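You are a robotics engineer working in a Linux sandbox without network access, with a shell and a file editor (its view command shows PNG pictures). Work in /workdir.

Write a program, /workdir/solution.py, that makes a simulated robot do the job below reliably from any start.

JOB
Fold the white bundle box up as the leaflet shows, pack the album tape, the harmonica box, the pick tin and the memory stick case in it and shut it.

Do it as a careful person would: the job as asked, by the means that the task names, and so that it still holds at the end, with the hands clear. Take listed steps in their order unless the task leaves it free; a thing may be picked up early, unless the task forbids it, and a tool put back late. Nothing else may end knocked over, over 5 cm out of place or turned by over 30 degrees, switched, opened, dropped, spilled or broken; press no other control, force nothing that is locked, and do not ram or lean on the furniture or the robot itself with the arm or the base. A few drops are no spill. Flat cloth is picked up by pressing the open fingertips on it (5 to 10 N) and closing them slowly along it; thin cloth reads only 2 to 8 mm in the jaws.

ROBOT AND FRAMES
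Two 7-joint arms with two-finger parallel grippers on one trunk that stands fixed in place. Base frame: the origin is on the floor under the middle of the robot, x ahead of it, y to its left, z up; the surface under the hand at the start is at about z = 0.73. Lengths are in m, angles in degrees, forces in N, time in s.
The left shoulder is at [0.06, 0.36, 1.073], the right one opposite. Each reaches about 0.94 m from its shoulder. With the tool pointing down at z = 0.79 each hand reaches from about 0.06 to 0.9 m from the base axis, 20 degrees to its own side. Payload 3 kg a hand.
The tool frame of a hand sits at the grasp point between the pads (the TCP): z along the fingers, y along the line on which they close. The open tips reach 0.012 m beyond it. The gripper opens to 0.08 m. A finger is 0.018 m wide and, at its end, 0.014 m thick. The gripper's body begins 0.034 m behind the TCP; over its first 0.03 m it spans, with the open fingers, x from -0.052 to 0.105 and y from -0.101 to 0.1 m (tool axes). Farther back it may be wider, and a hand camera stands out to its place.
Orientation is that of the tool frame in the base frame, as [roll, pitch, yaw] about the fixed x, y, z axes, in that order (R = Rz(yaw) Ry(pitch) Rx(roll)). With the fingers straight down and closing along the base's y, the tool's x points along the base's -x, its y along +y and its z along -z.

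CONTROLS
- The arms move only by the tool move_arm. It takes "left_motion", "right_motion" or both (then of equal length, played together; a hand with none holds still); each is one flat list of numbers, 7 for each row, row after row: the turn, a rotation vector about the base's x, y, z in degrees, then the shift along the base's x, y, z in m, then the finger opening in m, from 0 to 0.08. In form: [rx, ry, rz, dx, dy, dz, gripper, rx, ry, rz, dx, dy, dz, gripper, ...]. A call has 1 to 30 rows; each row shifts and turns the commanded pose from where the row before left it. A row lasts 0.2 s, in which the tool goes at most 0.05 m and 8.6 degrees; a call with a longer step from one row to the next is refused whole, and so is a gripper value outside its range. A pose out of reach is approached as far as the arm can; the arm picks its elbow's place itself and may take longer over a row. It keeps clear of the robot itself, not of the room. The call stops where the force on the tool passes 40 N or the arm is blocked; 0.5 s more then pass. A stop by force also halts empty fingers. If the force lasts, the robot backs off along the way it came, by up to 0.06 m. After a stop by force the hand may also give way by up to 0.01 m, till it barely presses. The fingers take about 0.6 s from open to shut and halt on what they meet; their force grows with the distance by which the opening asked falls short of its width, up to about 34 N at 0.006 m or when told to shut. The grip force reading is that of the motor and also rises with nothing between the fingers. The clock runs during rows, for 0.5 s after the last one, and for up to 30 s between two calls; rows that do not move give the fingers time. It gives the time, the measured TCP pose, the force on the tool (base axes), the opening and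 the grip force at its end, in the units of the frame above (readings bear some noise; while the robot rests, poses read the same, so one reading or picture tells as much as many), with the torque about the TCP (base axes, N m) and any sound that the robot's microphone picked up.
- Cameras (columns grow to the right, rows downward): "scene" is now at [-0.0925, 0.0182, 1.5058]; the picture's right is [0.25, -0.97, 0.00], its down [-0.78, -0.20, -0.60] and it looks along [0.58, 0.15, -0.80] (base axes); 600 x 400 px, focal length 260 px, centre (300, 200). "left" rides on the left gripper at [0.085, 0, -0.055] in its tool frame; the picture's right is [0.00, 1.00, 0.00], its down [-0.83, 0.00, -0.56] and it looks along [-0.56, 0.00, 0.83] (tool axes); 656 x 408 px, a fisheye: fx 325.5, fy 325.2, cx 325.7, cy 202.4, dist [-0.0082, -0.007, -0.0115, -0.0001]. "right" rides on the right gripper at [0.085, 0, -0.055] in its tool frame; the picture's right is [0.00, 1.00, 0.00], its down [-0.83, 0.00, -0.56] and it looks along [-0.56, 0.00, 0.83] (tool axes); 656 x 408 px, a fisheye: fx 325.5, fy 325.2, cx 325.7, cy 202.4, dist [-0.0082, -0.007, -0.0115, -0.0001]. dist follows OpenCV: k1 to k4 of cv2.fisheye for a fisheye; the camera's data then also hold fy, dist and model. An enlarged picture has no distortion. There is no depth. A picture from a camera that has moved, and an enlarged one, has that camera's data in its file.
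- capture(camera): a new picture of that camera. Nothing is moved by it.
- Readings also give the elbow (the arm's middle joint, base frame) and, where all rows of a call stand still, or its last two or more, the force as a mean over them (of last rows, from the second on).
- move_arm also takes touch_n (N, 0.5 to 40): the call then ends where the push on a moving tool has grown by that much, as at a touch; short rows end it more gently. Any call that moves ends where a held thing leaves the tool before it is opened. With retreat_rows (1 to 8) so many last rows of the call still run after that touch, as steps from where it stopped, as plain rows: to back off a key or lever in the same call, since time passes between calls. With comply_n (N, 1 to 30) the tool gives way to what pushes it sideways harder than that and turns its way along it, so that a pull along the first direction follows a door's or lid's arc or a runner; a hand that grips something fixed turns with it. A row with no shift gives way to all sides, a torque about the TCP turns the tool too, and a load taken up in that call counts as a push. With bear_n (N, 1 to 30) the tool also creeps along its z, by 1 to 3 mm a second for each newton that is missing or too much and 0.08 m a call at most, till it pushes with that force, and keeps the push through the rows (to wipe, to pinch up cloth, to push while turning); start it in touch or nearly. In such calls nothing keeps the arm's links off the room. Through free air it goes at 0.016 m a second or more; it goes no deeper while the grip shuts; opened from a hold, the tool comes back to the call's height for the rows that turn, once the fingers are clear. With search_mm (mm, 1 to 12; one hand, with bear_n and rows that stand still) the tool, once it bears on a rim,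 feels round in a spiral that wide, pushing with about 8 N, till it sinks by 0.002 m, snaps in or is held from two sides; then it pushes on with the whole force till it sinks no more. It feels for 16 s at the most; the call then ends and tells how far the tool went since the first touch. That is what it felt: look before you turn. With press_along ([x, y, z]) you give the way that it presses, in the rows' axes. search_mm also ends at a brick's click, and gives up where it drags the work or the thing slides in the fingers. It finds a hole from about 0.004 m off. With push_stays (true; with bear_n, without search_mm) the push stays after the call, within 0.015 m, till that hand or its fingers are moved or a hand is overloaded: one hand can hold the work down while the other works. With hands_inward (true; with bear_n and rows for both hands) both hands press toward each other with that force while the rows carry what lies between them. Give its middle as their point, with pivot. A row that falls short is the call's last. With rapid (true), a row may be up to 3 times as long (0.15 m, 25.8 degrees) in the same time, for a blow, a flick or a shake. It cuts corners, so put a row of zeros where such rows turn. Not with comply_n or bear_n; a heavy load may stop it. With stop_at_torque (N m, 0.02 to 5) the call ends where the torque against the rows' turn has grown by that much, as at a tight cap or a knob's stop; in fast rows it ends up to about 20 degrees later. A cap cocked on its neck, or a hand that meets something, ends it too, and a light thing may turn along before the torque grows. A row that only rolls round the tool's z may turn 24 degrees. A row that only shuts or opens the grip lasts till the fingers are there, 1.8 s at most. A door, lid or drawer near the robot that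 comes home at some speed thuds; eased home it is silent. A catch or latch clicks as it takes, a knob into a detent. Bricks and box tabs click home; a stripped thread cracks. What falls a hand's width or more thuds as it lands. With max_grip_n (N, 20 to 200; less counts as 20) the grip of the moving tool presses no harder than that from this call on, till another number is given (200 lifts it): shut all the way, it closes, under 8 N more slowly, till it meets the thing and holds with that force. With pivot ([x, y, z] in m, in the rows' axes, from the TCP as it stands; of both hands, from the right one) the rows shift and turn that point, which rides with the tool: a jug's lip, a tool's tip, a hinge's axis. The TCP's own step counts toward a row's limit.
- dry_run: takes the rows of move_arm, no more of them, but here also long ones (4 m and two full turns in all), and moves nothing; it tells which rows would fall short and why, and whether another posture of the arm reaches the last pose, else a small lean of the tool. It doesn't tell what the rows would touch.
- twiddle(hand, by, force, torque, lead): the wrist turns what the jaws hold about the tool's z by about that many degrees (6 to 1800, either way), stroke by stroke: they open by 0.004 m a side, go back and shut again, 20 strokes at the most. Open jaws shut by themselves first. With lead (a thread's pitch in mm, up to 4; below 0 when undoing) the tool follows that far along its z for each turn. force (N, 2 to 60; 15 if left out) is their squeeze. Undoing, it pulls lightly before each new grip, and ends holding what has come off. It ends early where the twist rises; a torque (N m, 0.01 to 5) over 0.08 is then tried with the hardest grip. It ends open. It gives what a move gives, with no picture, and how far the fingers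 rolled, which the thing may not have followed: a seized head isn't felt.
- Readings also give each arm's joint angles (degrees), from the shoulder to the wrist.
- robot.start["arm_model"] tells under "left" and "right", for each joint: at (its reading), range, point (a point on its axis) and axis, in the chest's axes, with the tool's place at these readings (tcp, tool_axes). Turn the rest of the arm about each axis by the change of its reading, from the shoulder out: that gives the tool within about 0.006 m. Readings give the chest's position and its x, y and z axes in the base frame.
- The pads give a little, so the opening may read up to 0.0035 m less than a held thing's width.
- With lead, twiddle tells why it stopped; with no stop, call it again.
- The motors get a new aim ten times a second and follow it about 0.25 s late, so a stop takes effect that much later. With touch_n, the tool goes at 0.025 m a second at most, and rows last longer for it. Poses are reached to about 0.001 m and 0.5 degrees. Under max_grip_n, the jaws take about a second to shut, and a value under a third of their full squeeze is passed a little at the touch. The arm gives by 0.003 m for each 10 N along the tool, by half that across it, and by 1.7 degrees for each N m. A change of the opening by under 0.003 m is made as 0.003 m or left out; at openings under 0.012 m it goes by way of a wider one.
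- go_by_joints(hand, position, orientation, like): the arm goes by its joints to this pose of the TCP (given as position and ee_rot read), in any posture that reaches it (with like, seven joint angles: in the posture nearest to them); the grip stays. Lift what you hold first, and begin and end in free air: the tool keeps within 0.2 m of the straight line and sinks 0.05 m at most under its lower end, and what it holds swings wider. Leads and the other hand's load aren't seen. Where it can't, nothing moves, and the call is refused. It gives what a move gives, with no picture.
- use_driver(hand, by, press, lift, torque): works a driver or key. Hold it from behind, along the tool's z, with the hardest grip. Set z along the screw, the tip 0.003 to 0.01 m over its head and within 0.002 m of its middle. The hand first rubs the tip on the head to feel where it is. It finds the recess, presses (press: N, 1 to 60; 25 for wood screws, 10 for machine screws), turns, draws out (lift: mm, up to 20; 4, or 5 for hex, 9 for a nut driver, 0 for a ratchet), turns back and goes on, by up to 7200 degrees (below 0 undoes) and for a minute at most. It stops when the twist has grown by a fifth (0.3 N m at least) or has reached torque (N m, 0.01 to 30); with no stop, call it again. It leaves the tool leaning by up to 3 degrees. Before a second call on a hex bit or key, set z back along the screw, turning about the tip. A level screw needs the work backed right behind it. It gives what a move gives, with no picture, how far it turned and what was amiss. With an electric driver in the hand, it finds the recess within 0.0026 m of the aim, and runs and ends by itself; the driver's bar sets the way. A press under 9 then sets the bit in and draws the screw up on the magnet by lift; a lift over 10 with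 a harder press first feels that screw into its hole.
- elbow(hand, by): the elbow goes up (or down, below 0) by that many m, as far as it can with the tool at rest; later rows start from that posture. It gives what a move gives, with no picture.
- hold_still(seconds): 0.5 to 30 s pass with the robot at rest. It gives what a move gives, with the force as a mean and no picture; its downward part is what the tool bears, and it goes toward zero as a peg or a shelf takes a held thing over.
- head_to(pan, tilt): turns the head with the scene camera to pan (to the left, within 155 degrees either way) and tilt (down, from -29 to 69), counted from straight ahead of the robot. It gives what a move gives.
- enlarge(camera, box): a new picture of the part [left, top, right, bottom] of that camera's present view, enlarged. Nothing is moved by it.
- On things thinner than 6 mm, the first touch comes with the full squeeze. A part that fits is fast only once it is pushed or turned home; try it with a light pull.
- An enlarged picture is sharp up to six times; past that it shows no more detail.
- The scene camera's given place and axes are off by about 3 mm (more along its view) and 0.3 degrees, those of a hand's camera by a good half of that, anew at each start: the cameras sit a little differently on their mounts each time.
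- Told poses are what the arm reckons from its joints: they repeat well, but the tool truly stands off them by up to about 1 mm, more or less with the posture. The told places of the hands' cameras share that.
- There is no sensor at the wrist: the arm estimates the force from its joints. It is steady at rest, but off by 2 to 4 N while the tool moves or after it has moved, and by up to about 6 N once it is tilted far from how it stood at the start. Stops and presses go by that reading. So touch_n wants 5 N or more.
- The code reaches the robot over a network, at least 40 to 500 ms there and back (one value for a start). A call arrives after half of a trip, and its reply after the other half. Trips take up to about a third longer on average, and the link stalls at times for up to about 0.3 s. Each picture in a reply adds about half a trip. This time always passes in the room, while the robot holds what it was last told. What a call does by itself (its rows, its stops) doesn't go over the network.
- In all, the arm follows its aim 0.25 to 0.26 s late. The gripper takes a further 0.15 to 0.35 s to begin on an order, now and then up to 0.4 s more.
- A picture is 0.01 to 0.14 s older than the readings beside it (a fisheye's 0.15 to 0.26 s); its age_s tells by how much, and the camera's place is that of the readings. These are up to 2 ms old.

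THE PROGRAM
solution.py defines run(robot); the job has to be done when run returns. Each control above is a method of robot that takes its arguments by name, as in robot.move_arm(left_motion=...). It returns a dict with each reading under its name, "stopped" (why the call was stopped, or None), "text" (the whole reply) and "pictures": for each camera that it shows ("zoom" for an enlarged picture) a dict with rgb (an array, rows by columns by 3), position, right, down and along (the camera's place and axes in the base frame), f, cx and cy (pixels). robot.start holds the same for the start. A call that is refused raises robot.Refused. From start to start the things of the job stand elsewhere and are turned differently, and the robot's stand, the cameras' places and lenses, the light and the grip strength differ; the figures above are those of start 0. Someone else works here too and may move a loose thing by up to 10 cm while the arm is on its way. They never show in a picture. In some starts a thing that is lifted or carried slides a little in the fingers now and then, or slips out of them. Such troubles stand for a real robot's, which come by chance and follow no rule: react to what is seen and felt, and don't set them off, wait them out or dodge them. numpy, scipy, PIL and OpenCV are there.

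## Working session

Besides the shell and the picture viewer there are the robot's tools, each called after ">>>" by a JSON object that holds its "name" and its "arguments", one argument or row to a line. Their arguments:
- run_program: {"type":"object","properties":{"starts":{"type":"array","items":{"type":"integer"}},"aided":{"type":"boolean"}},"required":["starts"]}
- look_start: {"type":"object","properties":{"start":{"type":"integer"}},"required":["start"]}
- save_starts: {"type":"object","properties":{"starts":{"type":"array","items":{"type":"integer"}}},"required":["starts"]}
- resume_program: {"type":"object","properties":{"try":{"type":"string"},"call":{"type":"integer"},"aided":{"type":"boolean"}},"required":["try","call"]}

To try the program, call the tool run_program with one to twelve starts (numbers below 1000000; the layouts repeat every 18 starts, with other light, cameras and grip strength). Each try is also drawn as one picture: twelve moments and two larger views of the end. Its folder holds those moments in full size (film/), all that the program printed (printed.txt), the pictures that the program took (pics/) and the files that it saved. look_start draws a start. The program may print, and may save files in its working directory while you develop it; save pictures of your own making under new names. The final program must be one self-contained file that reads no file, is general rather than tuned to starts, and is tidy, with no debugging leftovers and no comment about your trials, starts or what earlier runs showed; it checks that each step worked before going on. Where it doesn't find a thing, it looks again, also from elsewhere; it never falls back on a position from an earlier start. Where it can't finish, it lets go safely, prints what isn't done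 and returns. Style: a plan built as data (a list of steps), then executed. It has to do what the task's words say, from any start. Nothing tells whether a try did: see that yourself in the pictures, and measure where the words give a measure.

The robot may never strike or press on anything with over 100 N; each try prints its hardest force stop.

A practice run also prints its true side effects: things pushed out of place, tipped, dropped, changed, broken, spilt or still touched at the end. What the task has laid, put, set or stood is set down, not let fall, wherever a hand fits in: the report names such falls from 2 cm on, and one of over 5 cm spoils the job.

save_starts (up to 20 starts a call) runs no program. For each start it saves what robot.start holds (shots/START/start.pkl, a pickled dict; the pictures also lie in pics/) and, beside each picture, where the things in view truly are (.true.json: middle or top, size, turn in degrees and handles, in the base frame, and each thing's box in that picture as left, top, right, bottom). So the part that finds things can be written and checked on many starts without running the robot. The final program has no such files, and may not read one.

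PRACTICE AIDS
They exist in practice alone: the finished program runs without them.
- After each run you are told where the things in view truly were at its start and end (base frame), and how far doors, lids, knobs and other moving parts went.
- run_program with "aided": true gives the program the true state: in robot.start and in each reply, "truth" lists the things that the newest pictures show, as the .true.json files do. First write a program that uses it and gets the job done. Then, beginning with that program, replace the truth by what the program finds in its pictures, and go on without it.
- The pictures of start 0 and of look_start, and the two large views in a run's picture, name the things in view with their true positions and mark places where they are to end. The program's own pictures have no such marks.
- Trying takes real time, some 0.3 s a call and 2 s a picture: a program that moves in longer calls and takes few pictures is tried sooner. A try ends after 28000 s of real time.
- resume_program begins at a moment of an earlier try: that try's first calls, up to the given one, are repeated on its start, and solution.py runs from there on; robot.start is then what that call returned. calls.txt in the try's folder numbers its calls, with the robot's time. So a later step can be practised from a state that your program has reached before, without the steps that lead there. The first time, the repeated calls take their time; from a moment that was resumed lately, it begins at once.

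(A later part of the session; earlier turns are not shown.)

```bash
cd /workdir/dev; cat src/f_arms.py; cat src/h_plan.py
```

```text
# ---------------------------------------------------------------- the arms

HANDS = ("left", "right")
TIP = 12.5        # from the TCP to the fingertips
FINGER = 13.0     # thickness of a fingertip
RIM = 9.0         # half of its width

Pose = namedtuple("Pose", "point rot opening")
Place = namedtuple("Place", "x y yaw")


def hand_rot(camera, lean_u=0.0, lean_v=0.0):
    """Fingers down, the hand's camera toward that heading, the wrist leaning toward +u and +v."""
    return turn("y", lean_u) * turn("x", -lean_v) * turn("z", camera) * turn("x", 180)


def at(point, rot, opening, x=0.0, y=0.0, depth=0.0):
    """The pose that brings a spot of the fingers (tool x and y, depth behind the tips) to the point."""
    return Pose(np.array(point, float) - rot.apply([x, y, TIP - depth]), rot, opening)


def low(point, rot, opening, x=0.0, y=0.0):
    """Like at(), but the point's height is that of the fingertips' lowest corner."""
    pose = at(point, rot, opening, x, y)
    up = rot.inv().apply([0, 0, 1])
    pose.point[2] = point[2] - TIP * up[2] + RIM * abs(up[0]) + (opening / 2 + FINGER) * abs(up[1])
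    return pose


def to_table(pose, place):
    heading = turn("z", place.yaw)
    return Pose(heading.apply(pose.point) + (place.x, place.y, 0), heading * pose.rot, pose.opening)


def to_box(pose, place):
    back = turn("z", -place.yaw)
    return Pose(back.apply(pose.point - (place.x, place.y, 0)), back * pose.rot, pose.opening)


def difference(start, goal):
    """The turn (a rotation vector) and the shift from one pose to another."""
    return (goal.rot * start.rot.inv()).as_rotvec(degrees=True), goal.point - start.point


def between(start, goal, row, rows):
    """The pose after so many rows. The opening changes in steps that the gripper can follow."""
    spin, shift = difference(start, goal)
    change = goal.opening - start.opening
    steps = np.clip(abs(change) // 4, 1, rows)
    return Pose(start.point + shift * row / rows, Rotation.from_rotvec(spin * row / rows, degrees=True) * start.rot,
                start.opening + change * np.ceil(row * steps / rows) / steps)


def posture(hand, pose, elbow):
    """Joint angles that about reach the pose, with the elbow swung to the left by that angle."""
    sign, upper_arm, forearm = -1 if hand == "left" else 1, 326, 393
    way = pose.point + pose.rot.apply([0, 0, -207]) - (60, -360 * sign, 1073 - TABLE_Z)
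    way[:2] -= 88 * unit(way[:2])
    span = min(np.linalg.norm(way), 700)
    bearing, rise, lift, bend = np.degrees([
        np.arctan2(way[1], way[0]), np.arcsin(unit(way)[2]),
        np.arccos((upper_arm ** 2 + span ** 2 - forearm ** 2) / (2 * upper_arm * span)),
        np.arccos((span ** 2 - upper_arm ** 2 - forearm ** 2) / (2 * upper_arm * forearm))])
    upper = Rotation.from_rotvec(-elbow * unit(way), degrees=True) * turn("ZY", [bearing, 75.4 - rise - lift])
    wrist = (upper * turn("y", bend + 26.7)).inv() * pose.rot
    joints = np.r_[upper.as_euler("ZYZ", degrees=True), bend + 26.7, wrist.as_euler("ZYZ", degrees=True)]
    joints[::2] *= sign
    joints[6] = (joints[6] + 209) % 360 - 209
    return joints.tolist()


class Arms:
    """Moves the hands through poses in the box's frame, which lies at self.place."""

    def __init__(self, robot):
        self.robot, self.reading, self.place = robot, robot.start, Place(0, 0, 0)
        self.told = {hand: self.measured(hand) for hand in HANDS}
        self.aims = dict(self.told)
        self.clicks = 0

    def measured(self, hand):
        return Pose(1000 * np.array(self.reading[f"{hand}_position"]) - (0, 0, TABLE_Z),
                    turn("xyz", self.reading[f"{hand}_ee_rot"]), 1000 * self.reading[f"{hand}_opening"])

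    def pose(self, hand):
        return to_box(self.measured(hand), self.place)

    def aim(self, hand):
        return to_box(self.aims[hand], self.place)

    def force(self, hand):
        return turn("z", -self.place.yaw).apply(self.reading[f"{hand}_force"])

    def note(self, reply):
        self.reading = reply
        self.clicks += " ".join(re.findall(r"heard:.*", reply["text"])).count("click")

    def wait(self, seconds):
        self.note(self.robot.hold_still(seconds=seconds))

    def move(self, left=None, right=None, **manner):
        """Takes each hand to its pose, or through its list of poses, side by side."""
        paths = {hand: [path] if isinstance(path, Pose) else path
                 for hand, path in zip(HANDS, (left, right)) if path is not None}
        self.follow({hand: [to_table(pose, self.place) for pose in path] for hand, path in paths.items()}, **manner)

    def slide(self, hands, goal):
        """Moves the box's frame to the goal, and these hands with it."""
        places = [Place(*place) for place in np.linspace(self.place, goal, 7)[1:]]
        self.follow({hand: [to_table(self.aim(hand), place) for place in places] for hand in hands},
                    step=9, spin=3, hold=1)
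        self.place = goal

    def follow(self, paths, step=35, spin=8, hold=0, carrying=False, **guard):
        """Goes at most step mm and spin degrees a row, and then rests for hold rows."""
        rows, last = [], self.told
        for leg in range(max(map(len, paths.values()))):
            goal = {**self.aims, **{hand: path[min(leg, len(path) - 1)] for hand, path in paths.items()}}
            count = 1
            for hand in HANDS:
                angle, way = map(np.linalg.norm, difference(last[hand], goal[hand]))
                grip = abs(goal[hand].opening - last[hand].opening)
                count = max(count, int(np.ceil(max(way / step, angle / spin, grip / 22))))
            rows += [{hand: between(last[hand], goal[hand], row + 1, count) for hand in HANDS}
                     for row in range(count)]
            last = goal
        self.aims = last
        try:
            self.play(rows + [last] * hold, carrying, guard)
        except Trouble:
            self.aims.update({hand: self.told[hand] for hand in paths})
            raise

    def play(self, rows, carrying, guard):
        """Sends the rows. Card that springs from between the fingers, or a near miss, halts them only for a moment."""
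        halts = 0
        while rows:
            count = int(np.ceil(len(rows) / np.ceil(len(rows) / 30)))
            self.send(rows[:count], guard)
            short = re.search(r"out of reach.*", self.reading["text"])
            stop = self.reading["stopped"] or short and short[0]
            if not stop:
                self.told, rows = dict(rows[count - 1]), rows[count:]
                continue
            row = min(count, int((re.search(r"row (\d+)", stop) or (0, count))[1])) - 1
            self.told = {hand: self.measured(hand)._replace(opening=rows[row][hand].opening) for hand in HANDS}
            halts += 1
            if self.reading["stopped"]:
                harmless, rows = "left the tool" in stop and not carrying, rows[row:]
            else:
                harmless = all(np.linalg.norm(self.told[hand].point - rows[row][hand].point) < 20 for hand in HANDS)
                rows = rows[row + 1:]
            if not harmless or halts > 8:
                raise Trouble(stop.split(" (the readings")[0])
            rows[:1] = [{hand: between(self.told[hand], goal[hand], k, 3) for hand in HANDS}
                        for goal in rows[:1] for k in (1, 2, 3)]

    def send(self, rows, guard):
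        motions = {}
        for hand in HANDS:
            path = [self.told[hand]] + [row[hand] for row in rows]
            numbers = np.array([np.r_[np.concatenate(difference(a, b)), np.clip(b.opening, 0, 80)]
                                for a, b in zip(path, path[1:])])
            motions[f"{hand}_motion"] = (numbers / (1, 1, 1, 1000, 1000, 1000, 1000)).ravel().tolist()
        self.note(self.robot.move_arm(**motions, **guard))

    def swing(self, hand, pose, elbow):
        """Goes to a pose in free air by the joints, with the elbow swung to the left by that angle."""
        goal = to_table(pose, self.place)
        try:
            self.note(self.robot.go_by_joints(
                hand=hand, position=((goal.point + (0, 0, TABLE_Z)) / 1000).tolist(),
                orientation=goal.rot.as_euler("xyz", degrees=True).tolist(), like=posture(hand, goal, elbow)))
            self.told[hand] = self.measured(hand)._replace(opening=self.told[hand].opening)
        except self.robot.Refused:
            pass
        self.follow({hand: [goal]})


# ---------------------------------------------------------------- the plan

# A goal names creases and the least angles that they have to show. A step or stage is skipped where
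# its goal is already met. A stage is begun anew when one of its steps breaks off.
Step = namedtuple("Step", "what action arguments goal", defaults=[(), {}])
Stage = namedtuple("Stage", "what goal steps")

PLAN = [
    Stage("lay the blank ready", {}, [
        Step("find the blank and the goods", Job.find_blank),
        Step("lay the blank square", Job.drag_blank),
        Step("calibrate the cameras", Job.calibrate)]),
    Stage("raise the sides", {"far side": 68, "near side": 68}, [
        Step("reach the sides", Job.reach_edges, (SIDES,)),
        Step("start the far side's crease", Job.start_crease, (SIDES, FAR), {"far side": 5}),
        Step("start the near side's crease", Job.start_crease, (SIDES, NEAR), {"near side": 5}),
        Step("turn the hands", Job.turn_hands, (SIDES,)),
        Step("raise the far side", Job.raise_panel, (SIDES, FAR), {"far side": 68}),
        Step("raise the near side", Job.raise_panel, (SIDES, NEAR), {"near side": 68})]),
    Stage("fold the ears in and lock the front wall over them", {"front": 84}, [
        Step("hold the floor down", Job.hold_floor),
        Step("fold the near back ear", Job.fold_ear, (NEAR, BACK), {"near back ear": 75}),
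        Step("fold the far back ear", Job.fold_ear, (FAR, BACK), {"far back ear": 75}),
        Step("hold the sides upright", Job.hold_sides),
        Step("fold the near front ear", Job.fold_ear, (NEAR, FRONT), {"near front ear": 75}),
        Step("fold the far front ear", Job.fold_ear, (FAR, FRONT), {"far front ear": 75}),
        Step("raise the front wall", Job.raise_front, (), {"front": 18}),
        Step("fold the front wall over", Job.fold_front_over),
        Step("lock its tabs", Job.lock_tabs)]),
    Stage("fold the lid's wings", {"far wing": 80, "near wing": 80}, [
        Step("bring the lid within reach", Job.go_to_wings),
        Step("let go of the box", Job.release_near_side),
        Step("reach the wings", Job.reach_edges, (WINGS,)),
        Step("start the far wing's crease", Job.start_crease, (WINGS, FAR), {"far wing": 5}),
        Step("start the near wing's crease", Job.start_crease, (WINGS, NEAR), {"near wing": 5}),
        Step("turn the hands", Job.turn_hands, (WINGS,)),
        Step("raise the far wing", Job.raise_panel, (WINGS, FAR), {"far wing": 80}),
        Step("raise the near wing", Job.raise_panel, (WINGS, NEAR), {"near wing": 80})]),
    Stage("fold the lid's flap and raise the back wall", {"flap": 45, "back": 22}, [
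        Step("bring the box to the goods", Job.go_to_packing),
        Step("fold the flap", Job.fold_flap, (), {"flap": 45}),
        Step("raise the back wall", Job.raise_back, (), {"back": 22}),
        Step("let go of the box", Job.release_near_side)]),
    *(Stage(f"pack the {good.name}", {}, [Step(f"pack the {good.name}", Job.pack, (good,))]) for good in GOODS),
    Stage("shut the lid", {"back": 84, "lid": 85}, [
        Step("swing the lid over the box", Job.lower_lid),
        Step("tuck the flap in and press the lid home", Job.shut_lid)]),
]


def take_step(job, step):
    """Takes a step, and takes it again if it has run its course without result."""
    if step.goal and job.shows(step.goal):
        return
    for _ in range(3):
        try:
            step.action(job, *step.arguments)
            require(job.shows(step.goal), "the card has sprung back")
            return
        except Unfinished as complaint:
            print(f"{step.what}: {complaint}")
    raise Trouble(f"could not {step.what}")


def perform(job, stage):
    """Works through a stage, and tells whether it got done."""
    creases = {name for part in (stage, *stage.steps) for name in part.goal}
    for attempt in range(4):
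        try:
            if attempt and job.white:
                job.look_afresh(sorted(creases))
                if stage.goal and job.shows(stage.goal):
                    return True
            for step in stage.steps:
                take_step(job, step)
            if job.shows(stage.goal):
                return True
        except (Trouble, job.robot.Refused) as trouble:
            print(f"{stage.what}: {trouble}")
        job.let_go()
    return False


def run(robot):
    job = Job(robot)
    for number, stage in enumerate(PLAN):
        if not perform(job, stage):
            print("Not done: " + "; ".join(rest.what for rest in PLAN[number:]))
            return
    print("The box is folded, packed and shut.")
```

```bash
cd /workdir/dev; sed -n 1,320p src/g_job.py
```

```text
# ---------------------------------------------------------------- the job

HAND_AT = {FAR: "left", NEAR: "right"}
BACK, FRONT = 1, -1
OVER_BACK, OVER_FRONT = hand_rot(90, 0, 12), hand_rot(270, 0, -12)

Pair = namedtuple("Pair", "name hinge width bite_v squeeze twist sweep_v stagger spread stop elbow bend rest")
SIDES = Pair("side", 106.5, 51.0, 50, 20, -20, 0, 28, 76, (103.5, 3), 32, 140, 82)
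WINGS = Pair("wing", 102.0, 42.5, 210, 18, -25, 240, 5, 34, (102.5, -1), 20, 168, 92)
# A rising panel's angle, the push on it (N) and the hand's lean, which keeps the floor from lifting.
SWEEP = [(28, 14, 2), (40, 11, -4), (55, 9, -8), (70, 7, -10), (90, 6, -9), (110, 6, 0),
         (125, 6, 7), (140, 6, 10), (155, 8, 13), (168, 10, 13)]


def require(condition, complaint):
    if not condition:
        raise Unfinished(complaint)


def stations(table):
    """Where the box is to lie for each part of the work."""
    wings_x = min(table.leaflet - 160, table.edge + 254)
    wings_yaw = np.interp(wings_x, (475, 520, 590), (22, 34, 40))
    return {"fold": Place(min(table.leaflet - 230, table.edge + 185), table.board + 240, 0),
            "wings": Place(wings_x, table.board + 121 + wings_yaw, wings_yaw),
            "pack": Place(np.clip(510, table.edge + 125, table.leaflet - 135), table.board + 125, 5)}


def pad(side, u, v, z, lean, opening, twist=0):
    """The pad of the outer finger, facing the box's middle from that side."""
    rot = hand_rot(180 - 90 * side + twist, side * lean)
    return low((side * u, v, z), rot, opening, RIM * np.sign(twist), opening / 2)


def flank(pair, side, u, z, lean=4):
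    """Both fingers' narrow faces, facing the box's middle from that side."""
    return low((side * u, pair.sweep_v + side * pair.stagger, z), hand_rot(180, side * lean), pair.spread, side * RIM)


def on_panel(pair, angle, push):
    """Where a flank has to aim to bear on a rising panel with that push (N)."""
    if angle <= 95:
        return (pair.hinge + pair.width * cos(angle) + 1.5 * sin(angle) - push / 2.1,
                max(1, pair.width * sin(angle) - 1.5 * cos(angle) - 7.5))
    radius = pair.width - np.interp(angle, (140, 168), (8.5, 19))
    return (pair.hinge + radius * cos(angle) + (1.5 - push / 2.3) * sin(angle),
            1.5 + radius * sin(angle) - (1.5 - push / 2.8) * cos(angle))


def at_ear(side, end, angle, rise=0, gap=0):
    """The outer finger behind an ear that is turned in by that angle.

    At the ear nearest to the left shoulder the hand leans away from it, for the elbow's sake.
    """
    outward, opening, past = (np.interp(angle, *ends) for ends in (
        ((60, 120), (5, -5)), ((60, 120), (36, 14)), ((70, 110), (0, FINGER))))
    u = 108 - 44 * sin(angle) + (1.5 + gap) * cos(angle) - past
    v = 83.3 + 44 * cos(angle) + (1.5 + gap) * sin(angle)
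    if (side, end) == (NEAR, BACK):
        outward, opening, rise = -15, 80, rise + 15
    rot = hand_rot(180 - 90 * end, side * outward, end * 12)
    return at((side * u, end * v, 19 + rise), rot, opening, -RIM, side * end * opening / 2)


def palm(u, z, roll, opening=10):
    """The underside of the left gripper's body, laid across the box's back end."""
    return at((u, 89, z), hand_rot(90, roll, 12), opening, depth=46.5)


def trailing(v, z, opening, lean, u=0):
    """The pad of the right hand's finger that faces the lid."""
    return at((u, v, z), hand_rot(180, 0, -lean), opening, y=-opening / 2)


def leading(v, z, opening, lean, thickness=0.0):
    """The pad (or, with its thickness, the back) of the right hand's finger nearest to the lid."""
    return at((0, v, z), hand_rot(180, 0, -lean), opening, y=opening / 2 + thickness)


def side_grip(z, opening, tilt=0, v=-25, lean=12):
    """The right hand's fingers on both faces of the near side, tilting the box about its front edge."""
    front, raised = np.array([0, -88, 0]), turn("x", tilt)
    return Pose(front + raised.apply((-106.5, v, z) - front), raised * hand_rot(270, 0, -lean), opening)


def flap_pad(v, z, lean, opening, depth=16, u=10):
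    """The pad of the left hand's finger that is farthest from the front wall."""
    return at((u, v, z), hand_rot(180, 0, lean), opening, y=opening / 2, depth=depth)


def lifter(v, z, lean=33, opening=0, depth=22, u=10):
    """The back of the left hand's finger that is nearest to the front wall."""
    return at((u, v, z), hand_rot(180, 0, lean), opening, y=-opening / 2 - FINGER - 0.17 * depth, depth=depth)


def lid_end(angle, radius=215):
    """The lid's end, when it swings with the back wall about the floor's edge."""
    return 86.5 + radius * cos(angle), 1.5 + radius * sin(angle)


def straddle(lean, v=87, z=40):
    """The open left hand astride the box's back edge: one pad behind the back wall, one on the lid."""
    return flap_pad(v, z, lean, 80, 0, 0)


def tucker(v, z):
    """The right fingers' narrow faces, facing the lid."""
    return at((0, v, z), hand_rot(270, 0, -23), 60, -RIM)


class Job:
    def __init__(self, robot):
        self.robot, self.arms = robot, Arms(robot)
        self.box, self.stations, self.goods, self.white = {}, {}, {}, {}
        self.grip = None

    # -------- looking

    def picture(self, camera, white=None):
        return Picture(camera, self.robot.capture(camera=camera)["pictures"][camera], white)

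    def adopt(self, state):
        self.box = state
        self.arms.place = Place(state["x"], state["y"], state["yaw"])

    def look(self, cameras, creases=(), afresh=False):
        """Measures the box's place and these creases, starting from the angles given for them."""
        time.sleep(0.3)
        pictures, creases = [self.picture(camera) for camera in cameras], dict(creases)
        for picture in pictures:
            if picture.camera in HANDS:
                picture.hide_fingers(self.arms.pose(picture.camera).opening)
        fit = fit_creases(pictures, {**self.box, **self.arms.place._asdict(), **creases}, creases, afresh)
        self.adopt(fit.state)
        return fit

    def shows(self, goal):
        """Whether each of these creases was last seen folded by at least its angle."""
        return all(self.box.get(name, 0) >= angle for name, angle in goal.items())

    def find_blank(self):
        pictures = [Picture(camera, data) for camera, data in self.robot.start["pictures"].items()]
        scene = next(picture for picture in pictures if picture.camera == "scene")
        score, guess = search_box(scene, {"x": 520, "y": 150, "yaw": 0}, 200, np.arange(-60, 61, 4))
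        require(score > 0.3, "the blank is not seen")
        self.adopt(fit_box(pictures, guess, {"x": 10, "y": 10, "yaw": 4, **mount_spreads(CAMERAS)}, 20)[0])
        table = survey_table(scene, self.box)
        self.stations = stations(table)
        for good in GOODS:
            guess = Found((table.edge + table.leaflet) / 2, table.board - 140, 0, FELT, 0, 0)
            self.goods[good] = fit_good(scene, self.box, good, guess, 270, self.goods.items(), good.faces[:1])[1]

    def calibrate(self):
        """Finds how the cameras sit on their mounts, from two views of the blank with each hand."""
        pictures = [self.picture(camera) for camera in CAMERAS]
        self.white = {picture.camera: picture.white for picture in pictures}
        self.reach_edges(SIDES)
        pictures += [self.picture(camera) for camera in HANDS]
        self.adopt(fit_box(pictures, self.box, {"x": 10, "y": 10, "yaw": 3, **mount_spreads(CAMERAS)})[0])

    # -------- moving the box

    def elbow_out(self, most):
        """How far the left elbow swings out to clear the right arm; less where the table ends close by."""
        return self.roomy(17, most * np.interp(self.stations["fold"].y, (115, 250), (0.55, 1)))

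    def roomy(self, tight, wide):
        """A measure that is kept tight where the right hand has to work close to the left shoulder."""
        return np.interp(self.stations["fold"].x, (400, 450), (tight, wide))

    def lies_at(self, station):
        miss = np.subtract(self.arms.place, self.stations[station])
        return np.hypot(miss[0], miss[1]) < 7 and abs(miss[2]) < 2.5

    def drag_blank(self):
        def fingers(z):
            return low((70, 160, z), hand_rot(180, 0, 10), 0), low((-20, -105, z), hand_rot(180), 0)

        for _ in range(5):
            self.arms.move(*fingers(130))
            self.look(CAMERAS)
            if self.lies_at("fold"):
                return
            self.arms.move(*fingers(12))
            self.arms.move(*fingers(-1.5), step=4)
            self.arms.slide(HANDS, self.stations["fold"])
        raise Trouble("the blank does not follow the fingers")

    def take_near_side(self, v=-25, lean=12):
        self.arms.move(right=[side_grip(z, 30, 0, v, lean) for z in (130, 40)])
        self.arms.move(right=side_grip(40, 0, 0, v, lean), hold=3)
        require(self.arms.pose("right").opening < 8, "the near side is not between the fingers")

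    def release_near_side(self):
        pose = self.arms.aim("right")._replace(opening=30)
        self.arms.move(right=[pose, pose, pose._replace(point=pose.point + (0, 0, 90))])

    def slide_box(self, station):
        self.take_near_side()
        self.arms.slide(["right"], self.stations[station])

    # -------- sides and wings

    def start_crease(self, pair, side):
        """Clamps the blank between two pads, one of which lifts its edge till the crease takes a set."""
        arms, edge = self.arms, pair.hinge + pair.width
        opening = 46 if pair is WINGS else 76 if side == FAR else self.roomy(76, 46)
        biter, holder = HAND_AT[side], HAND_AT[-side]

        def pads(u, z, other_u, other_z):
            return {biter: pad(side, u, pair.bite_v, z, 3.5, opening),
                    holder: pad(-side, other_u, pair.bite_v, other_z, 1.5, 80, pair.twist)}

        arms.move(**pads(edge + 13, 30, edge + 13, 30))
        arms.move(**pads(edge + 13, 4, edge + 13, 4), step=10)
        arms.move(**pads(edge + 11, -2, edge + 11, -1), step=3)
        arms.move(**pads(edge - 4, -2, edge - 4, -1), step=3, hold=1)
        u, other_u = (abs(arms.pose(hand).point[0] - pads(0, 0, 0, 0)[hand].point[0]) for hand in (biter, holder))
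        u, shortening = u - 7, 0
        arms.move(**pads(u, -2, other_u - 5, -8), step=2, hold=1)
        for z in pair.width * np.array([0.18, 0.3, 0.41, 0.51]):
            u += shortening - np.clip((pair.squeeze - side * arms.force(biter)[0]) / 1.8, -3, 3)
            shortening = pair.width - np.sqrt(pair.width ** 2 - (z + 1) ** 2)
            u -= shortening
            arms.move(**pads(u, z, other_u - 5, -8), step=2, hold=1)
        arms.move(**pads(edge - 2.5, pair.width / 3, other_u - 5, -8), step=4)
        arms.move(**pads(edge + 13, 12, edge + 13, 8), step=4)
        arms.move(**pads(edge + 13, 40, edge + 13, 40))
        name = f"{SIDE_NAME[side]} {pair.name}"
        self.look(CAMERAS, {name: 9})

    def beside_near_edge(self, pair, v, z, twist=0):
        return pad(NEAR, pair.hinge + pair.width + self.roomy(10, 30), v, z, self.roomy(0, 8), 60, twist)

    def reach_edges(self, pair):
        self.arms.swing("left", pad(FAR, pair.hinge + pair.width + 13, pair.bite_v, 85, 3.5, 76), self.elbow_out(pair.elbow))
        self.arms.swing("right", self.beside_near_edge(pair, pair.bite_v - 90, 85, pair.twist), -5)
        self.arms.move(right=self.beside_near_edge(pair, pair.bite_v, 50, pair.twist))

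    def turn_hands(self, pair):
        """Turns the hands from their pads to their flanks."""
        edge = pair.hinge + pair.width
        self.arms.move([pad(FAR, edge + 12, pair.bite_v, 70, 3.5, 76), flank(pair, FAR, edge + 12, 70)],
                       [self.beside_near_edge(pair, pair.bite_v, 45), flank(pair, NEAR, edge + 8, 45, self.roomy(0, 6))])

    def raise_panel(self, pair, side):
        """One hand sweeps a panel up and far over, while the other backs the box low on the opposite side."""
        arms, edge = self.arms, pair.hinge + pair.width
        name, opposite = (f"{SIDE_NAME[way]} {pair.name}" for way in (side, -side))
        upright = self.box[opposite] > 60
        stop, height, tilt, clear = (*pair.stop, 19, 28) if upright else (edge - 1, 3, 0, 9)

        def flanks(spot, back, z=height):
            return flank(pair, side, *spot), flank(pair, -side, stop + back, z, tilt)

        def go(path, **manner):
            arms.move(**dict(zip((HAND_AT[side], HAND_AT[-side]), map(list, zip(*path)))), **manner)

        start = max(22, self.box[name] + 8)
        go([flanks((edge + 8, 55, 0), clear, 60), flanks((edge + 8, 12, 0), clear, 12)])
        go([flanks((edge + 6, 3, 0), 9, 3), flanks((*on_panel(pair, start - 8, 8), 2), -4)], step=4)
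        go([flanks((*on_panel(pair, angle, push), lean), -push / 2.1)
            for angle, push, lean in SWEEP if start <= angle <= pair.bend], step=4, spin=3)
        arms.wait(5)
        go([*(flanks((*on_panel(pair, angle, 0), 7), 2, 3) for angle in (140, 110)),
            flanks((pair.hinge + 20, pair.width - 8), 9, 4), flanks((edge - 12, pair.width - 8), clear, 8),
            flanks((edge - 12, 70), clear, 60)], step=12)
        self.look(CAMERAS, {name: pair.rest})

    # -------- ears and front wall

    def hold_floor(self):
        self.arms.move(flank(SIDES, FAR, 135, 110), low((-120, -120, 100), hand_rot(180), 60))
        self.arms.move(low((80, 140, 120), hand_rot(180), 60))
        self.arms.swing("left", low((40, 130, 120), OVER_BACK, 36), self.elbow_out(22))
        self.arms.swing("right", low((0, -80, 110), OVER_FRONT, 80), -5)
        self.look(CAMERAS)
        self.arms.move(right=[low((0, -50, z), OVER_FRONT, 80) for z in (90, 10)])
        self.arms.move(right=low((0, -50, -5), OVER_FRONT, 80), step=4)

    def fold_ear(self, side, end):
        hand, top = ("left", 168) if end == BACK else ("right", 164)
        name = f"{SIDE_NAME[side]} {'back' if end == BACK else 'front'} ear"
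        self.arms.move(**{hand: [at_ear(side, end, 0, rise, 17) for rise in (60, 0)]})
        self.arms.move(**{hand: [at_ear(side, end, angle) for angle in (*range(0, 141, 20), top)]}, step=9, hold=5)
        self.arms.move(**{hand: [*(at_ear(side, end, angle) for angle in (140, 115, 90)),
                                 at_ear(side, end, 80, 13, 6), at_ear(side, end, 80, 60, 12)]}, step=25)
        self.look([hand, "scene"], {name: 87, f"{SIDE_NAME[side]} side": 66 if end == BACK else 90})

    def hold_sides(self):
        """Lays the left gripper's body on the back ears, which holds both sides upright and the box down."""
        def prop(u, z):
            return low((u, -45, z), OVER_FRONT, 0, y=-FINGER)

        arms = self.arms
        arms.move([palm(20, 110, 5), palm(20, 72, 5)])
        arms.move([palm(20, 67, 5), palm(10, 62, 5), palm(0, 56, 5), palm(-1, 52, 5)], step=4)
        arms.move(right=[low((0, -50, 8), OVER_FRONT, 80), low((0, -45, 85), OVER_FRONT, 60),
                         prop(-138, 85), prop(-138, 38)])
        arms.move(right=prop(-108, 42), step=7)
        arms.move([palm(-1, 50, 2.5), palm(-1, 43, 0, 30)], [prop(-108, 42), prop(-120, 42)], step=3, spin=1.5)
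        arms.move(right=[prop(-125, 90), low((0, -130, 110), OVER_FRONT, 36)])
        self.look(["right", "scene"], {"far side": 90, "near side": 90})
        require(self.shows({"far side": 83, "near side": 83}), "the sides are not upright")

    def raise_front(self):
        arms = self.arms
        arms.move(right=[trailing(-205, 90, 80, 3), trailing(-203, 8, 80, 3)])
        arms.move(right=[trailing(v, z, 80, 3) for v, z in (
            (-200, -0.5), (-188, -0.5), (-186, 12), (-179.5, 24), (-170, 33))], step=3, hold=1)
        arms.move(right=[trailing(-186, 24, 80, 3), trailing(-200, 10, 80, 8), trailing(-200, 2.5, 80, 10)], step=6)
        arms.move(right=[trailing(*spot) for spot in (
            (-190, 3, 80, 12), (-186, 8, 80, 20), (-181, 18, 80, 25), (-172, 32, 80, 28), (-155, 48, 80, 28),
            (-130, 62, 70, 20), (-108, 68, 45, 10))], step=4, spin=4, hold=2)
        arms.move(right=[trailing(-150, 75, 45, 10), trailing(-170, 100, 30, 10), leading(-180, 100, 0, 10, FINGER)])
        self.look(["right", "scene"], {"front": 31, "top": 3, "inner": 14})

    def fold_front_over(self):
```

```bash
cd /workdir/dev; sed -n 320,620p src/g_job.py
```

```text
    def fold_front_over(self):
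        """Pushes the front wall upright and its inner half down, till the tabs meet the floor."""
        arms = self.arms
        arms.move(right=leading(-180, 55, 0, 15, FINGER))
        arms.move(right=[leading(*spot, FINGER) for spot in (
            (-150, 60, 0, 18), (-122, 68, 0, 20), (-95, 75, 20, 20))], step=8)
        arms.move(right=[leading(*spot, FINGER) for spot in ((-78, 76, 30, 20), (-66, 73, 30, 20), (-55.5, 66, 30, 20))]
                  + [leading(*spot) for spot in (
                      (-56, 55, 38, 15), (-46, 49, 46, 10), (-36, 42, 56, 5), (-39.7, 26.7, 52, 0), (-47.8, 17, 44, -2),
                      (-56, 10.5, 36, -4), (-64, 10, 27, -5))], step=4, spin=5, hold=2)
        require(arms.pose("right").opening < 32, "the inner wall is not down")

    def lock_tabs(self):
        """Squeezes the double wall. Rolling the hand lifts the tabs over the floor, and then into their slots."""
        def squeeze(lean, by=6.0, z=12):
            opening = arms.pose("right").opening
            arms.move(right=trailing(-88.5, z, opening, lean)._replace(opening=opening - by), step=2, spin=2.5, hold=2)

        arms, before = self.arms, self.arms.clicks
        for lean in (-3, 3, 9, 14, 7, 2, 0) * 7:
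            squeeze(lean)
            if lean == 0 or arms.clicks > before:
                squeeze(0, -1.5, 10)
                squeeze(0, -1, -4 if arms.pose("right").opening < 13 else 8)
                if arms.clicks > before:
                    break
        require(arms.clicks > before, "the tabs do not click home")
        arms.move(right=[leading(-76, 12, 14, 0), leading(-68, 12, 30, 0), leading(-68, 90, 30, 0)], step=15)
        arms.move([palm(-1, 58, 0, 30), palm(0, 170, 0, 30)])
        arms.move(low((60, 160, 150), OVER_BACK, 30), side_grip(130, 30))
        self.look(CAMERAS, {"front": 90, "top": 85, "inner": 95})

    def go_to_wings(self):
        self.arms.move(low((110, 180, 170), OVER_BACK, 30), side_grip(130, 30))
        self.slide_box("wings")

    # -------- flap and back wall

    def go_to_packing(self):
        self.arms.move(low((130, 260, 160), hand_rot(180), 30), [side_grip(130, 30)])
        self.look(CAMERAS)
        self.slide_box("pack")

    def fold_flap(self):
        def pinch(swing, bend=113, opening=0, back=0):
            v, z = lid_end(swing, 214 - 3 * min(1, swing / 50))
            return flap_pad(v + (43 + back) * cos(bend), z + (43 + back) * sin(bend), 90 - bend, opening)

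        arms = self.arms
        arms.swing("left", flap_pad(340, 110, 20, 80), 0)
        self.look(CAMERAS)
        arms.move([flap_pad(373, 60, 35, 80), flap_pad(373, 22, 35, 80)])
        arms.move(right=side_grip(40, 0, 6), spin=1.5, hold=1)
        arms.move(flap_pad(343, 22, 35, 80), step=10)
        arms.move(right=[side_grip(40, 0), side_grip(36, 0)], step=2, spin=1.5)
        arms.move([flap_pad(300 + 43 * cos(bend), z + 43 * sin(bend), lean, opening) for bend, z, lean, opening in (
            (0, 22, 35, 30), (20, 16, 32, 16), (45, 8, 26, 8), (70, 1, 20, 0), (90, 1, 0, 0), (113, 1, -23, 0))],
            step=5, spin=4, hold=2)
        arms.move([pinch(swing) for swing in (10, 25, 40, 52)], step=14, hold=10)
        arms.move([pinch(35), pinch(24, 100), pinch(24, 100, 20), pinch(24, 95, 40, 35), lifter(345, 120, 25)], step=18)
        self.look(["left", "scene"], {"back": 6, "lid": 9, "flap": 58})

    def lid_reach(self):
        """The angle and the radius at which the lid's end stands over the floor's back edge."""
        back, lid = self.box["back"], self.box["back"] + self.box["lid"]
        v, z = 51 * cos(back) + 163 * cos(lid), 51 * sin(back) + 163 * sin(lid)
        return np.degrees(np.arctan2(z, v)), np.hypot(v, z) + 1.5

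    def raise_back(self):
        arms, start = self.arms, self.lid_reach()[0]
        v, z = lid_end(max(8, start - 1))
        arms.move([lifter(v + 38, z), lifter(v + 3, z)])
        arms.move([lifter(*lid_end(swing)) for swing in np.linspace(start + 7, 102, 7)], step=16, hold=1)
        arms.move([*(lifter(*lid_end(swing)) for swing in (80, 60, 45)), lifter(295, 150), lifter(295, 200, 15)], step=25)
        self.look(CAMERAS, {"back": 35, "lid": 8})

    # -------- packing

    def see_good(self, good, camera="right", span=130, stay=0.0):
        """Looks for a thing within span of where it was last seen, and tells whether it is there."""
        time.sleep(0.3)
        picture, found = self.picture(camera, self.white[camera]), self.goods[good]
        others = [(other, self.goods[other]) for other in GOODS[:GOODS.index(good)]]
        for _ in range(2):
            score, found = fit_good(picture, self.box, good, found, span, others, stay=stay)
            floor = self.floor_under(good, found, picture)
            if score < 0.9 or floor == found.floor:
                break
            found, span = found._replace(floor=floor), 30
        if score >= 0.9:
            self.goods[good] = found
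        return score >= 0.9

    def floor_under(self, good, found, picture):
        if np.all(abs(self.in_box(corners(good, found).mean(0)))[:2] < (106, 86)):
            return CARD
        around = corners(good._replace(length=good.length + 30), found._replace(width=found.width + 30, floor=0, height=0))
        return 0 if is_table(picture.colours(picture.pixels(around, self.box))).mean() > 0.7 else FELT

    def in_box(self, points):
        return to_box(Pose(points, Rotation.identity(), 0), self.arms.place).point

    def find_good(self, good):
        """Looks down on a thing. If it is not where it was, it is sought from high over the box and the board."""
        last, box = self.goods[good], self.arms.place
        views = [("right", 40, -100), ("right", 0, -300), ("right", -150, -250), ("scene", -100, -420)]
        for view in [None] + views:
            if view:
                self.goods[good] = last
                self.arms.move(right=Pose(np.array([*view[1:], 250]), hand_rot(180), 60))
                if not self.see_good(good, view[0], 330):
                    continue
            self.hover(good, 70)
            if self.see_good(good):
                return
        self.goods[good] = last
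        raise Trouble(f"the {good.name} is not seen")

    def over(self, good, z, opening):
        """The right hand ready to grip a thing, at that height over the table."""
        found = self.goods[good]
        heading = 200 if good is TIN else (found.yaw - 140) % 180 + 140
        return to_box(Pose(np.array([found.x, found.y, z]), hand_rot(heading), opening), self.arms.place)

    def hover(self, good, rise):
        found = self.goods[good]
        z = TIP + max(62, found.floor + found.height + 20) + rise
        self.arms.move(right=self.over(good, z, min(80, found.width + (12 if found.floor == CARD else 26))))

    def come_over(self, good):
        """Brings the open hand close over a thing, and makes sure that the thing is still there."""
        for _ in range(4):
            before = self.goods[good]
            self.hover(good, 0)
            if self.see_good(good, stay=0.3) and np.hypot(*np.subtract(self.goods[good], before)[:2]) < 6:
                return
            self.hover(good, 70)
            self.find_good(good)
        raise Trouble(f"the {good.name} is not seen clearly")

    def pick(self, good):
        """Grips a thing from above and lifts it. The grip is the TCP's height over its underside."""
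        arms, found = self.arms, self.goods[good]
        grip = TIP + (found.height - 20 if found.height > 40 else found.height / 2 - 1)
        arms.move(right=self.over(good, found.floor + grip, arms.aim("right").opening), step=5, touch_n=9)
        arms.move(right=self.over(good, found.floor + grip, found.width - 8), hold=3)
        if abs(arms.pose("right").opening - found.width) > 4:
            raise Trouble(f"the {good.name} is not between the fingers")
        self.grip = (good, grip)
        arms.move(right=self.over(good, 71 + grip, found.width - 8), step=20, carrying=True)

    def carry_over(self, good, v):
        """Brings the held thing over the box. Gives the u for the hand, allowing for a slide in the fingers."""
        arms, width, grip = self.arms, self.goods[good].width, self.grip[1]
        arms.move(right=Pose(np.array([max(good.u, 10), v, 71 + grip]), hand_rot(good.camera), width - 8),
                  step=25, carrying=True)
        if arms.pose("right").opening < width - 4:
            raise Trouble(f"the {good.name} has slipped out")
        if good is TIN:
            return good.u
        time.sleep(0.3)
        slid = near_end(self.picture("right", self.white["right"]), self.box, good,
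                        arms.measured("right").point - (0, 0, grip), arms.place.yaw + good.camera) - good.length / 2
        return good.u + (slid if 3 < abs(slid) < 27 else 0)

    def lower(self, good, pose):
        """Lowers the held thing till it stands, at the pose or on something a little higher."""
        try:
            self.arms.move(right=pose, step=5, spin=2, carrying=True, touch_n=9)
        except Trouble:
            if self.arms.pose("right").point[2] > pose.point[2] + 26:
                raise
        x, y, _ = self.arms.measured("right").point
        self.goods[good], self.grip = self.goods[good]._replace(x=x, y=y, yaw=self.arms.place.yaw, floor=CARD), None

    def set_down(self, good):
        arms, width, grip = self.arms, self.goods[good].width, self.grip[1]
        pose = Pose(np.array([self.carry_over(good, good.v), good.v, 69 + grip]), hand_rot(good.camera), width - 8)
        arms.move(right=pose, carrying=True)
        self.lower(good, pose._replace(point=pose.point - (0, 0, 69 - CARD)))
        arms.move(right=arms.aim("right")._replace(opening=width + 7), hold=2)
        arms.move(right=pose._replace(point=pose.point + (0, 0, 40), opening=width + 7), step=15)

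    def lay_down(self, good):
        """Stands the tape aslant in the box, lowers it onto its face with one finger and slides it forward."""
        def slanting(z, lean, opening=self.goods[good].width - 8):
            return at((u, 5, z), hand_rot(180, 0, -lean), opening, y=-self.goods[good].width / 2, depth=TIP - grip)

        def behind(v, z):
            return Pose(np.array([u, v, z]), hand_rot(180), 0)

        arms, grip = self.arms, self.grip[1]
        u = self.carry_over(good, 13)
        arms.move(right=slanting(69, 3), carrying=True)
        self.lower(good, slanting(CARD - 0.5, 21))
        arms.move(right=slanting(CARD, 21, 70), hold=1)
        arms.move(right=trailing(-53, 26, 70, 8, u), step=4, spin=3)
        arms.move(right=[behind(-10, 90)._replace(opening=70), behind(65, 90), behind(65, 27)])
        arms.move(right=behind(good.v + 45, 25), step=6)
        arms.move(right=[behind(good.v + 50, 30), behind(good.v + 50, 110), behind(good.v, 130)._replace(opening=60)])

    def is_packed(self, good):
        u, v, z = self.in_box(corners(good, self.goods[good])).T
        return abs(u).max() < 103 and v.min() > -74 and v.max() < 84 and z.max() < 50

    def pack(self, good):
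        self.find_good(good)
        for _ in range(3):
            miss = self.in_box(corners(good, self.goods[good]).mean(0))[:2] - (good.u, good.v)
            if self.is_packed(good) and np.hypot(*miss) < 10:
                break
            self.come_over(good)
            self.pick(good)
            (self.lay_down if self.goods[good].height > 40 else self.set_down)(good)
            if not self.see_good(good, span=60):
                self.find_good(good)
        require(self.is_packed(good), f"the {good.name} does not lie in the box")

    # -------- shutting

    def swing_lid(self):
        """Swings the back wall upright and the lid half over the box, which the right hand holds meanwhile."""
        def on_lid(angle, radius):
            return lifter(86.5 - radius * sin(angle) + 1.5 * cos(angle), 52.5 + radius * cos(angle) + 1.5 * sin(angle),
                          33, 80, 0, 0)

        arms = self.arms
        arms.move(lifter(310, 190, 20, 80, u=0), side_grip(130, 30, 0, -50, 28))
        self.look(CAMERAS, {name: self.box[name] for name in ("back", "lid")})
        self.take_near_side(-50, 28)
        (start, radius), creased = self.lid_reach(), self.box["lid"] > 25
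        ends = [lid_end(swing, radius) for swing in np.linspace(np.clip(start - 9, 21, 80), 122 if creased else 100, 7)]
        arms.move(lifter(ends[0][0] + 24, ends[0][1] - 3, 33, 80, u=0), side_grip(36, 0, 0, -50, 28))
        arms.move([lifter(*end, 33, 80, u=0) for end in ends], step=16, hold=1)
        arms.move([on_lid(45, 150), on_lid(47, 102)] if creased else [on_lid(30, 130), on_lid(42, 102)], step=10)
        arms.move(right=side_grip(42, 20, 0, -50, 28), hold=2)
        arms.move(right=[side_grip(80, 20, 0, -80, 28), Pose(np.array([-100, -190, 110]), hand_rot(270, 0, -20), 60),
                         tucker(-170, 110)], step=25)
        arms.move(on_lid(55, 82), step=6)

    def lower_lid(self):
        """Brings the flap over the front wall. The box may slide off the rear pad; tucking pushes it back there."""
        self.swing_lid()
        self.arms.move([straddle(33, 95), straddle(33)], step=6, spin=3, hold=1)
        place = self.arms.place
        self.look(["right", "scene"], {"back": 90, "lid": 63})
        self.arms.place = place
        if not self.shows({"back": 78, "lid": 50}):
            raise Trouble("the lid is not over the box")

    def tuck_flap(self, rise):
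        """Bends the flap in over the front wall and lowers the lid. Tells whether both hands got there freely."""
        arms = self.arms
        arms.move(right=[tucker(-135, 128), tucker(-102, 124 + rise)], step=15)
        arms.move(right=[tucker(-88, 106 + rise), tucker(-66, 91 + rise)], step=4)
        arms.move(straddle(23), tucker(-67.5, 73), step=3, spin=1.5, hold=1)
        if arms.pose("right").point[1] > arms.aim("right").point[1] - 7:
            arms.move(straddle(16), tucker(-74, 67), step=3, spin=1.5, hold=1)
            if arms.force("left")[2] < 13:
                return True
        arms.move(straddle(33), tucker(-120, 80), step=8, spin=3)
        return False

    def shut_lid(self):
        arms = self.arms
        if not any(self.tuck_flap(rise) for rise in (0, 6, -5)):
            raise Trouble("the flap does not go behind the front wall")
        arms.move(right=tucker(-110, 70), step=8)
        arms.move([straddle(10), straddle(7.5)], step=3, spin=1.5, hold=5)
        arms.move([straddle(10, 94, 50), straddle(10, 120, 160)], [tucker(-115, 70), tucker(-170, 150)], step=15)
        self.look(CAMERAS, {"back": 90, "lid": 90})

    # -------- after trouble

    def let_go(self):
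        """Puts back what is held, opens the fingers and draws both hands up."""
        arms = self.arms
        if self.grip:
            (good, grip), self.grip = self.grip, None
            found, pose = self.goods[good], arms.aim("right")
            with suppress(Trouble):
                pose.point[2] = 71 + grip
                arms.move(right=[pose, self.over(good, 71 + grip, pose.opening)], step=20, carrying=True)
                arms.move(right=self.over(good, found.floor + grip, pose.opening), step=5, touch_n=9)
        for hand in ("right", "left") * 2:
            pose = arms.pose(hand)
            if pose.point[2] < 170:
                opened = pose._replace(opening=min(80, pose.opening + 10))
                drawn = pose.point + pose.rot.apply([0, 0, -50])
                with suppress(Trouble):
                    arms.move(**{hand: [opened, opened, opened._replace(point=drawn),
                                        opened._replace(point=np.r_[drawn[:2], max(drawn[2], 190)])]}, step=15)

    def look_afresh(self, creases):
        """Brings both hands high over the box, and finds it and the angles of these creases again."""
        self.arms.swing("left", Pose(np.array([70, 250, 250]), hand_rot(180), 60), 0)
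        self.arms.swing("right", Pose(np.array([-30, -130, 210]), hand_rot(180), 60), 0)
        self.look(CAMERAS, {name: self.box.get(name, 0) for name in creases}, afresh=True)
```

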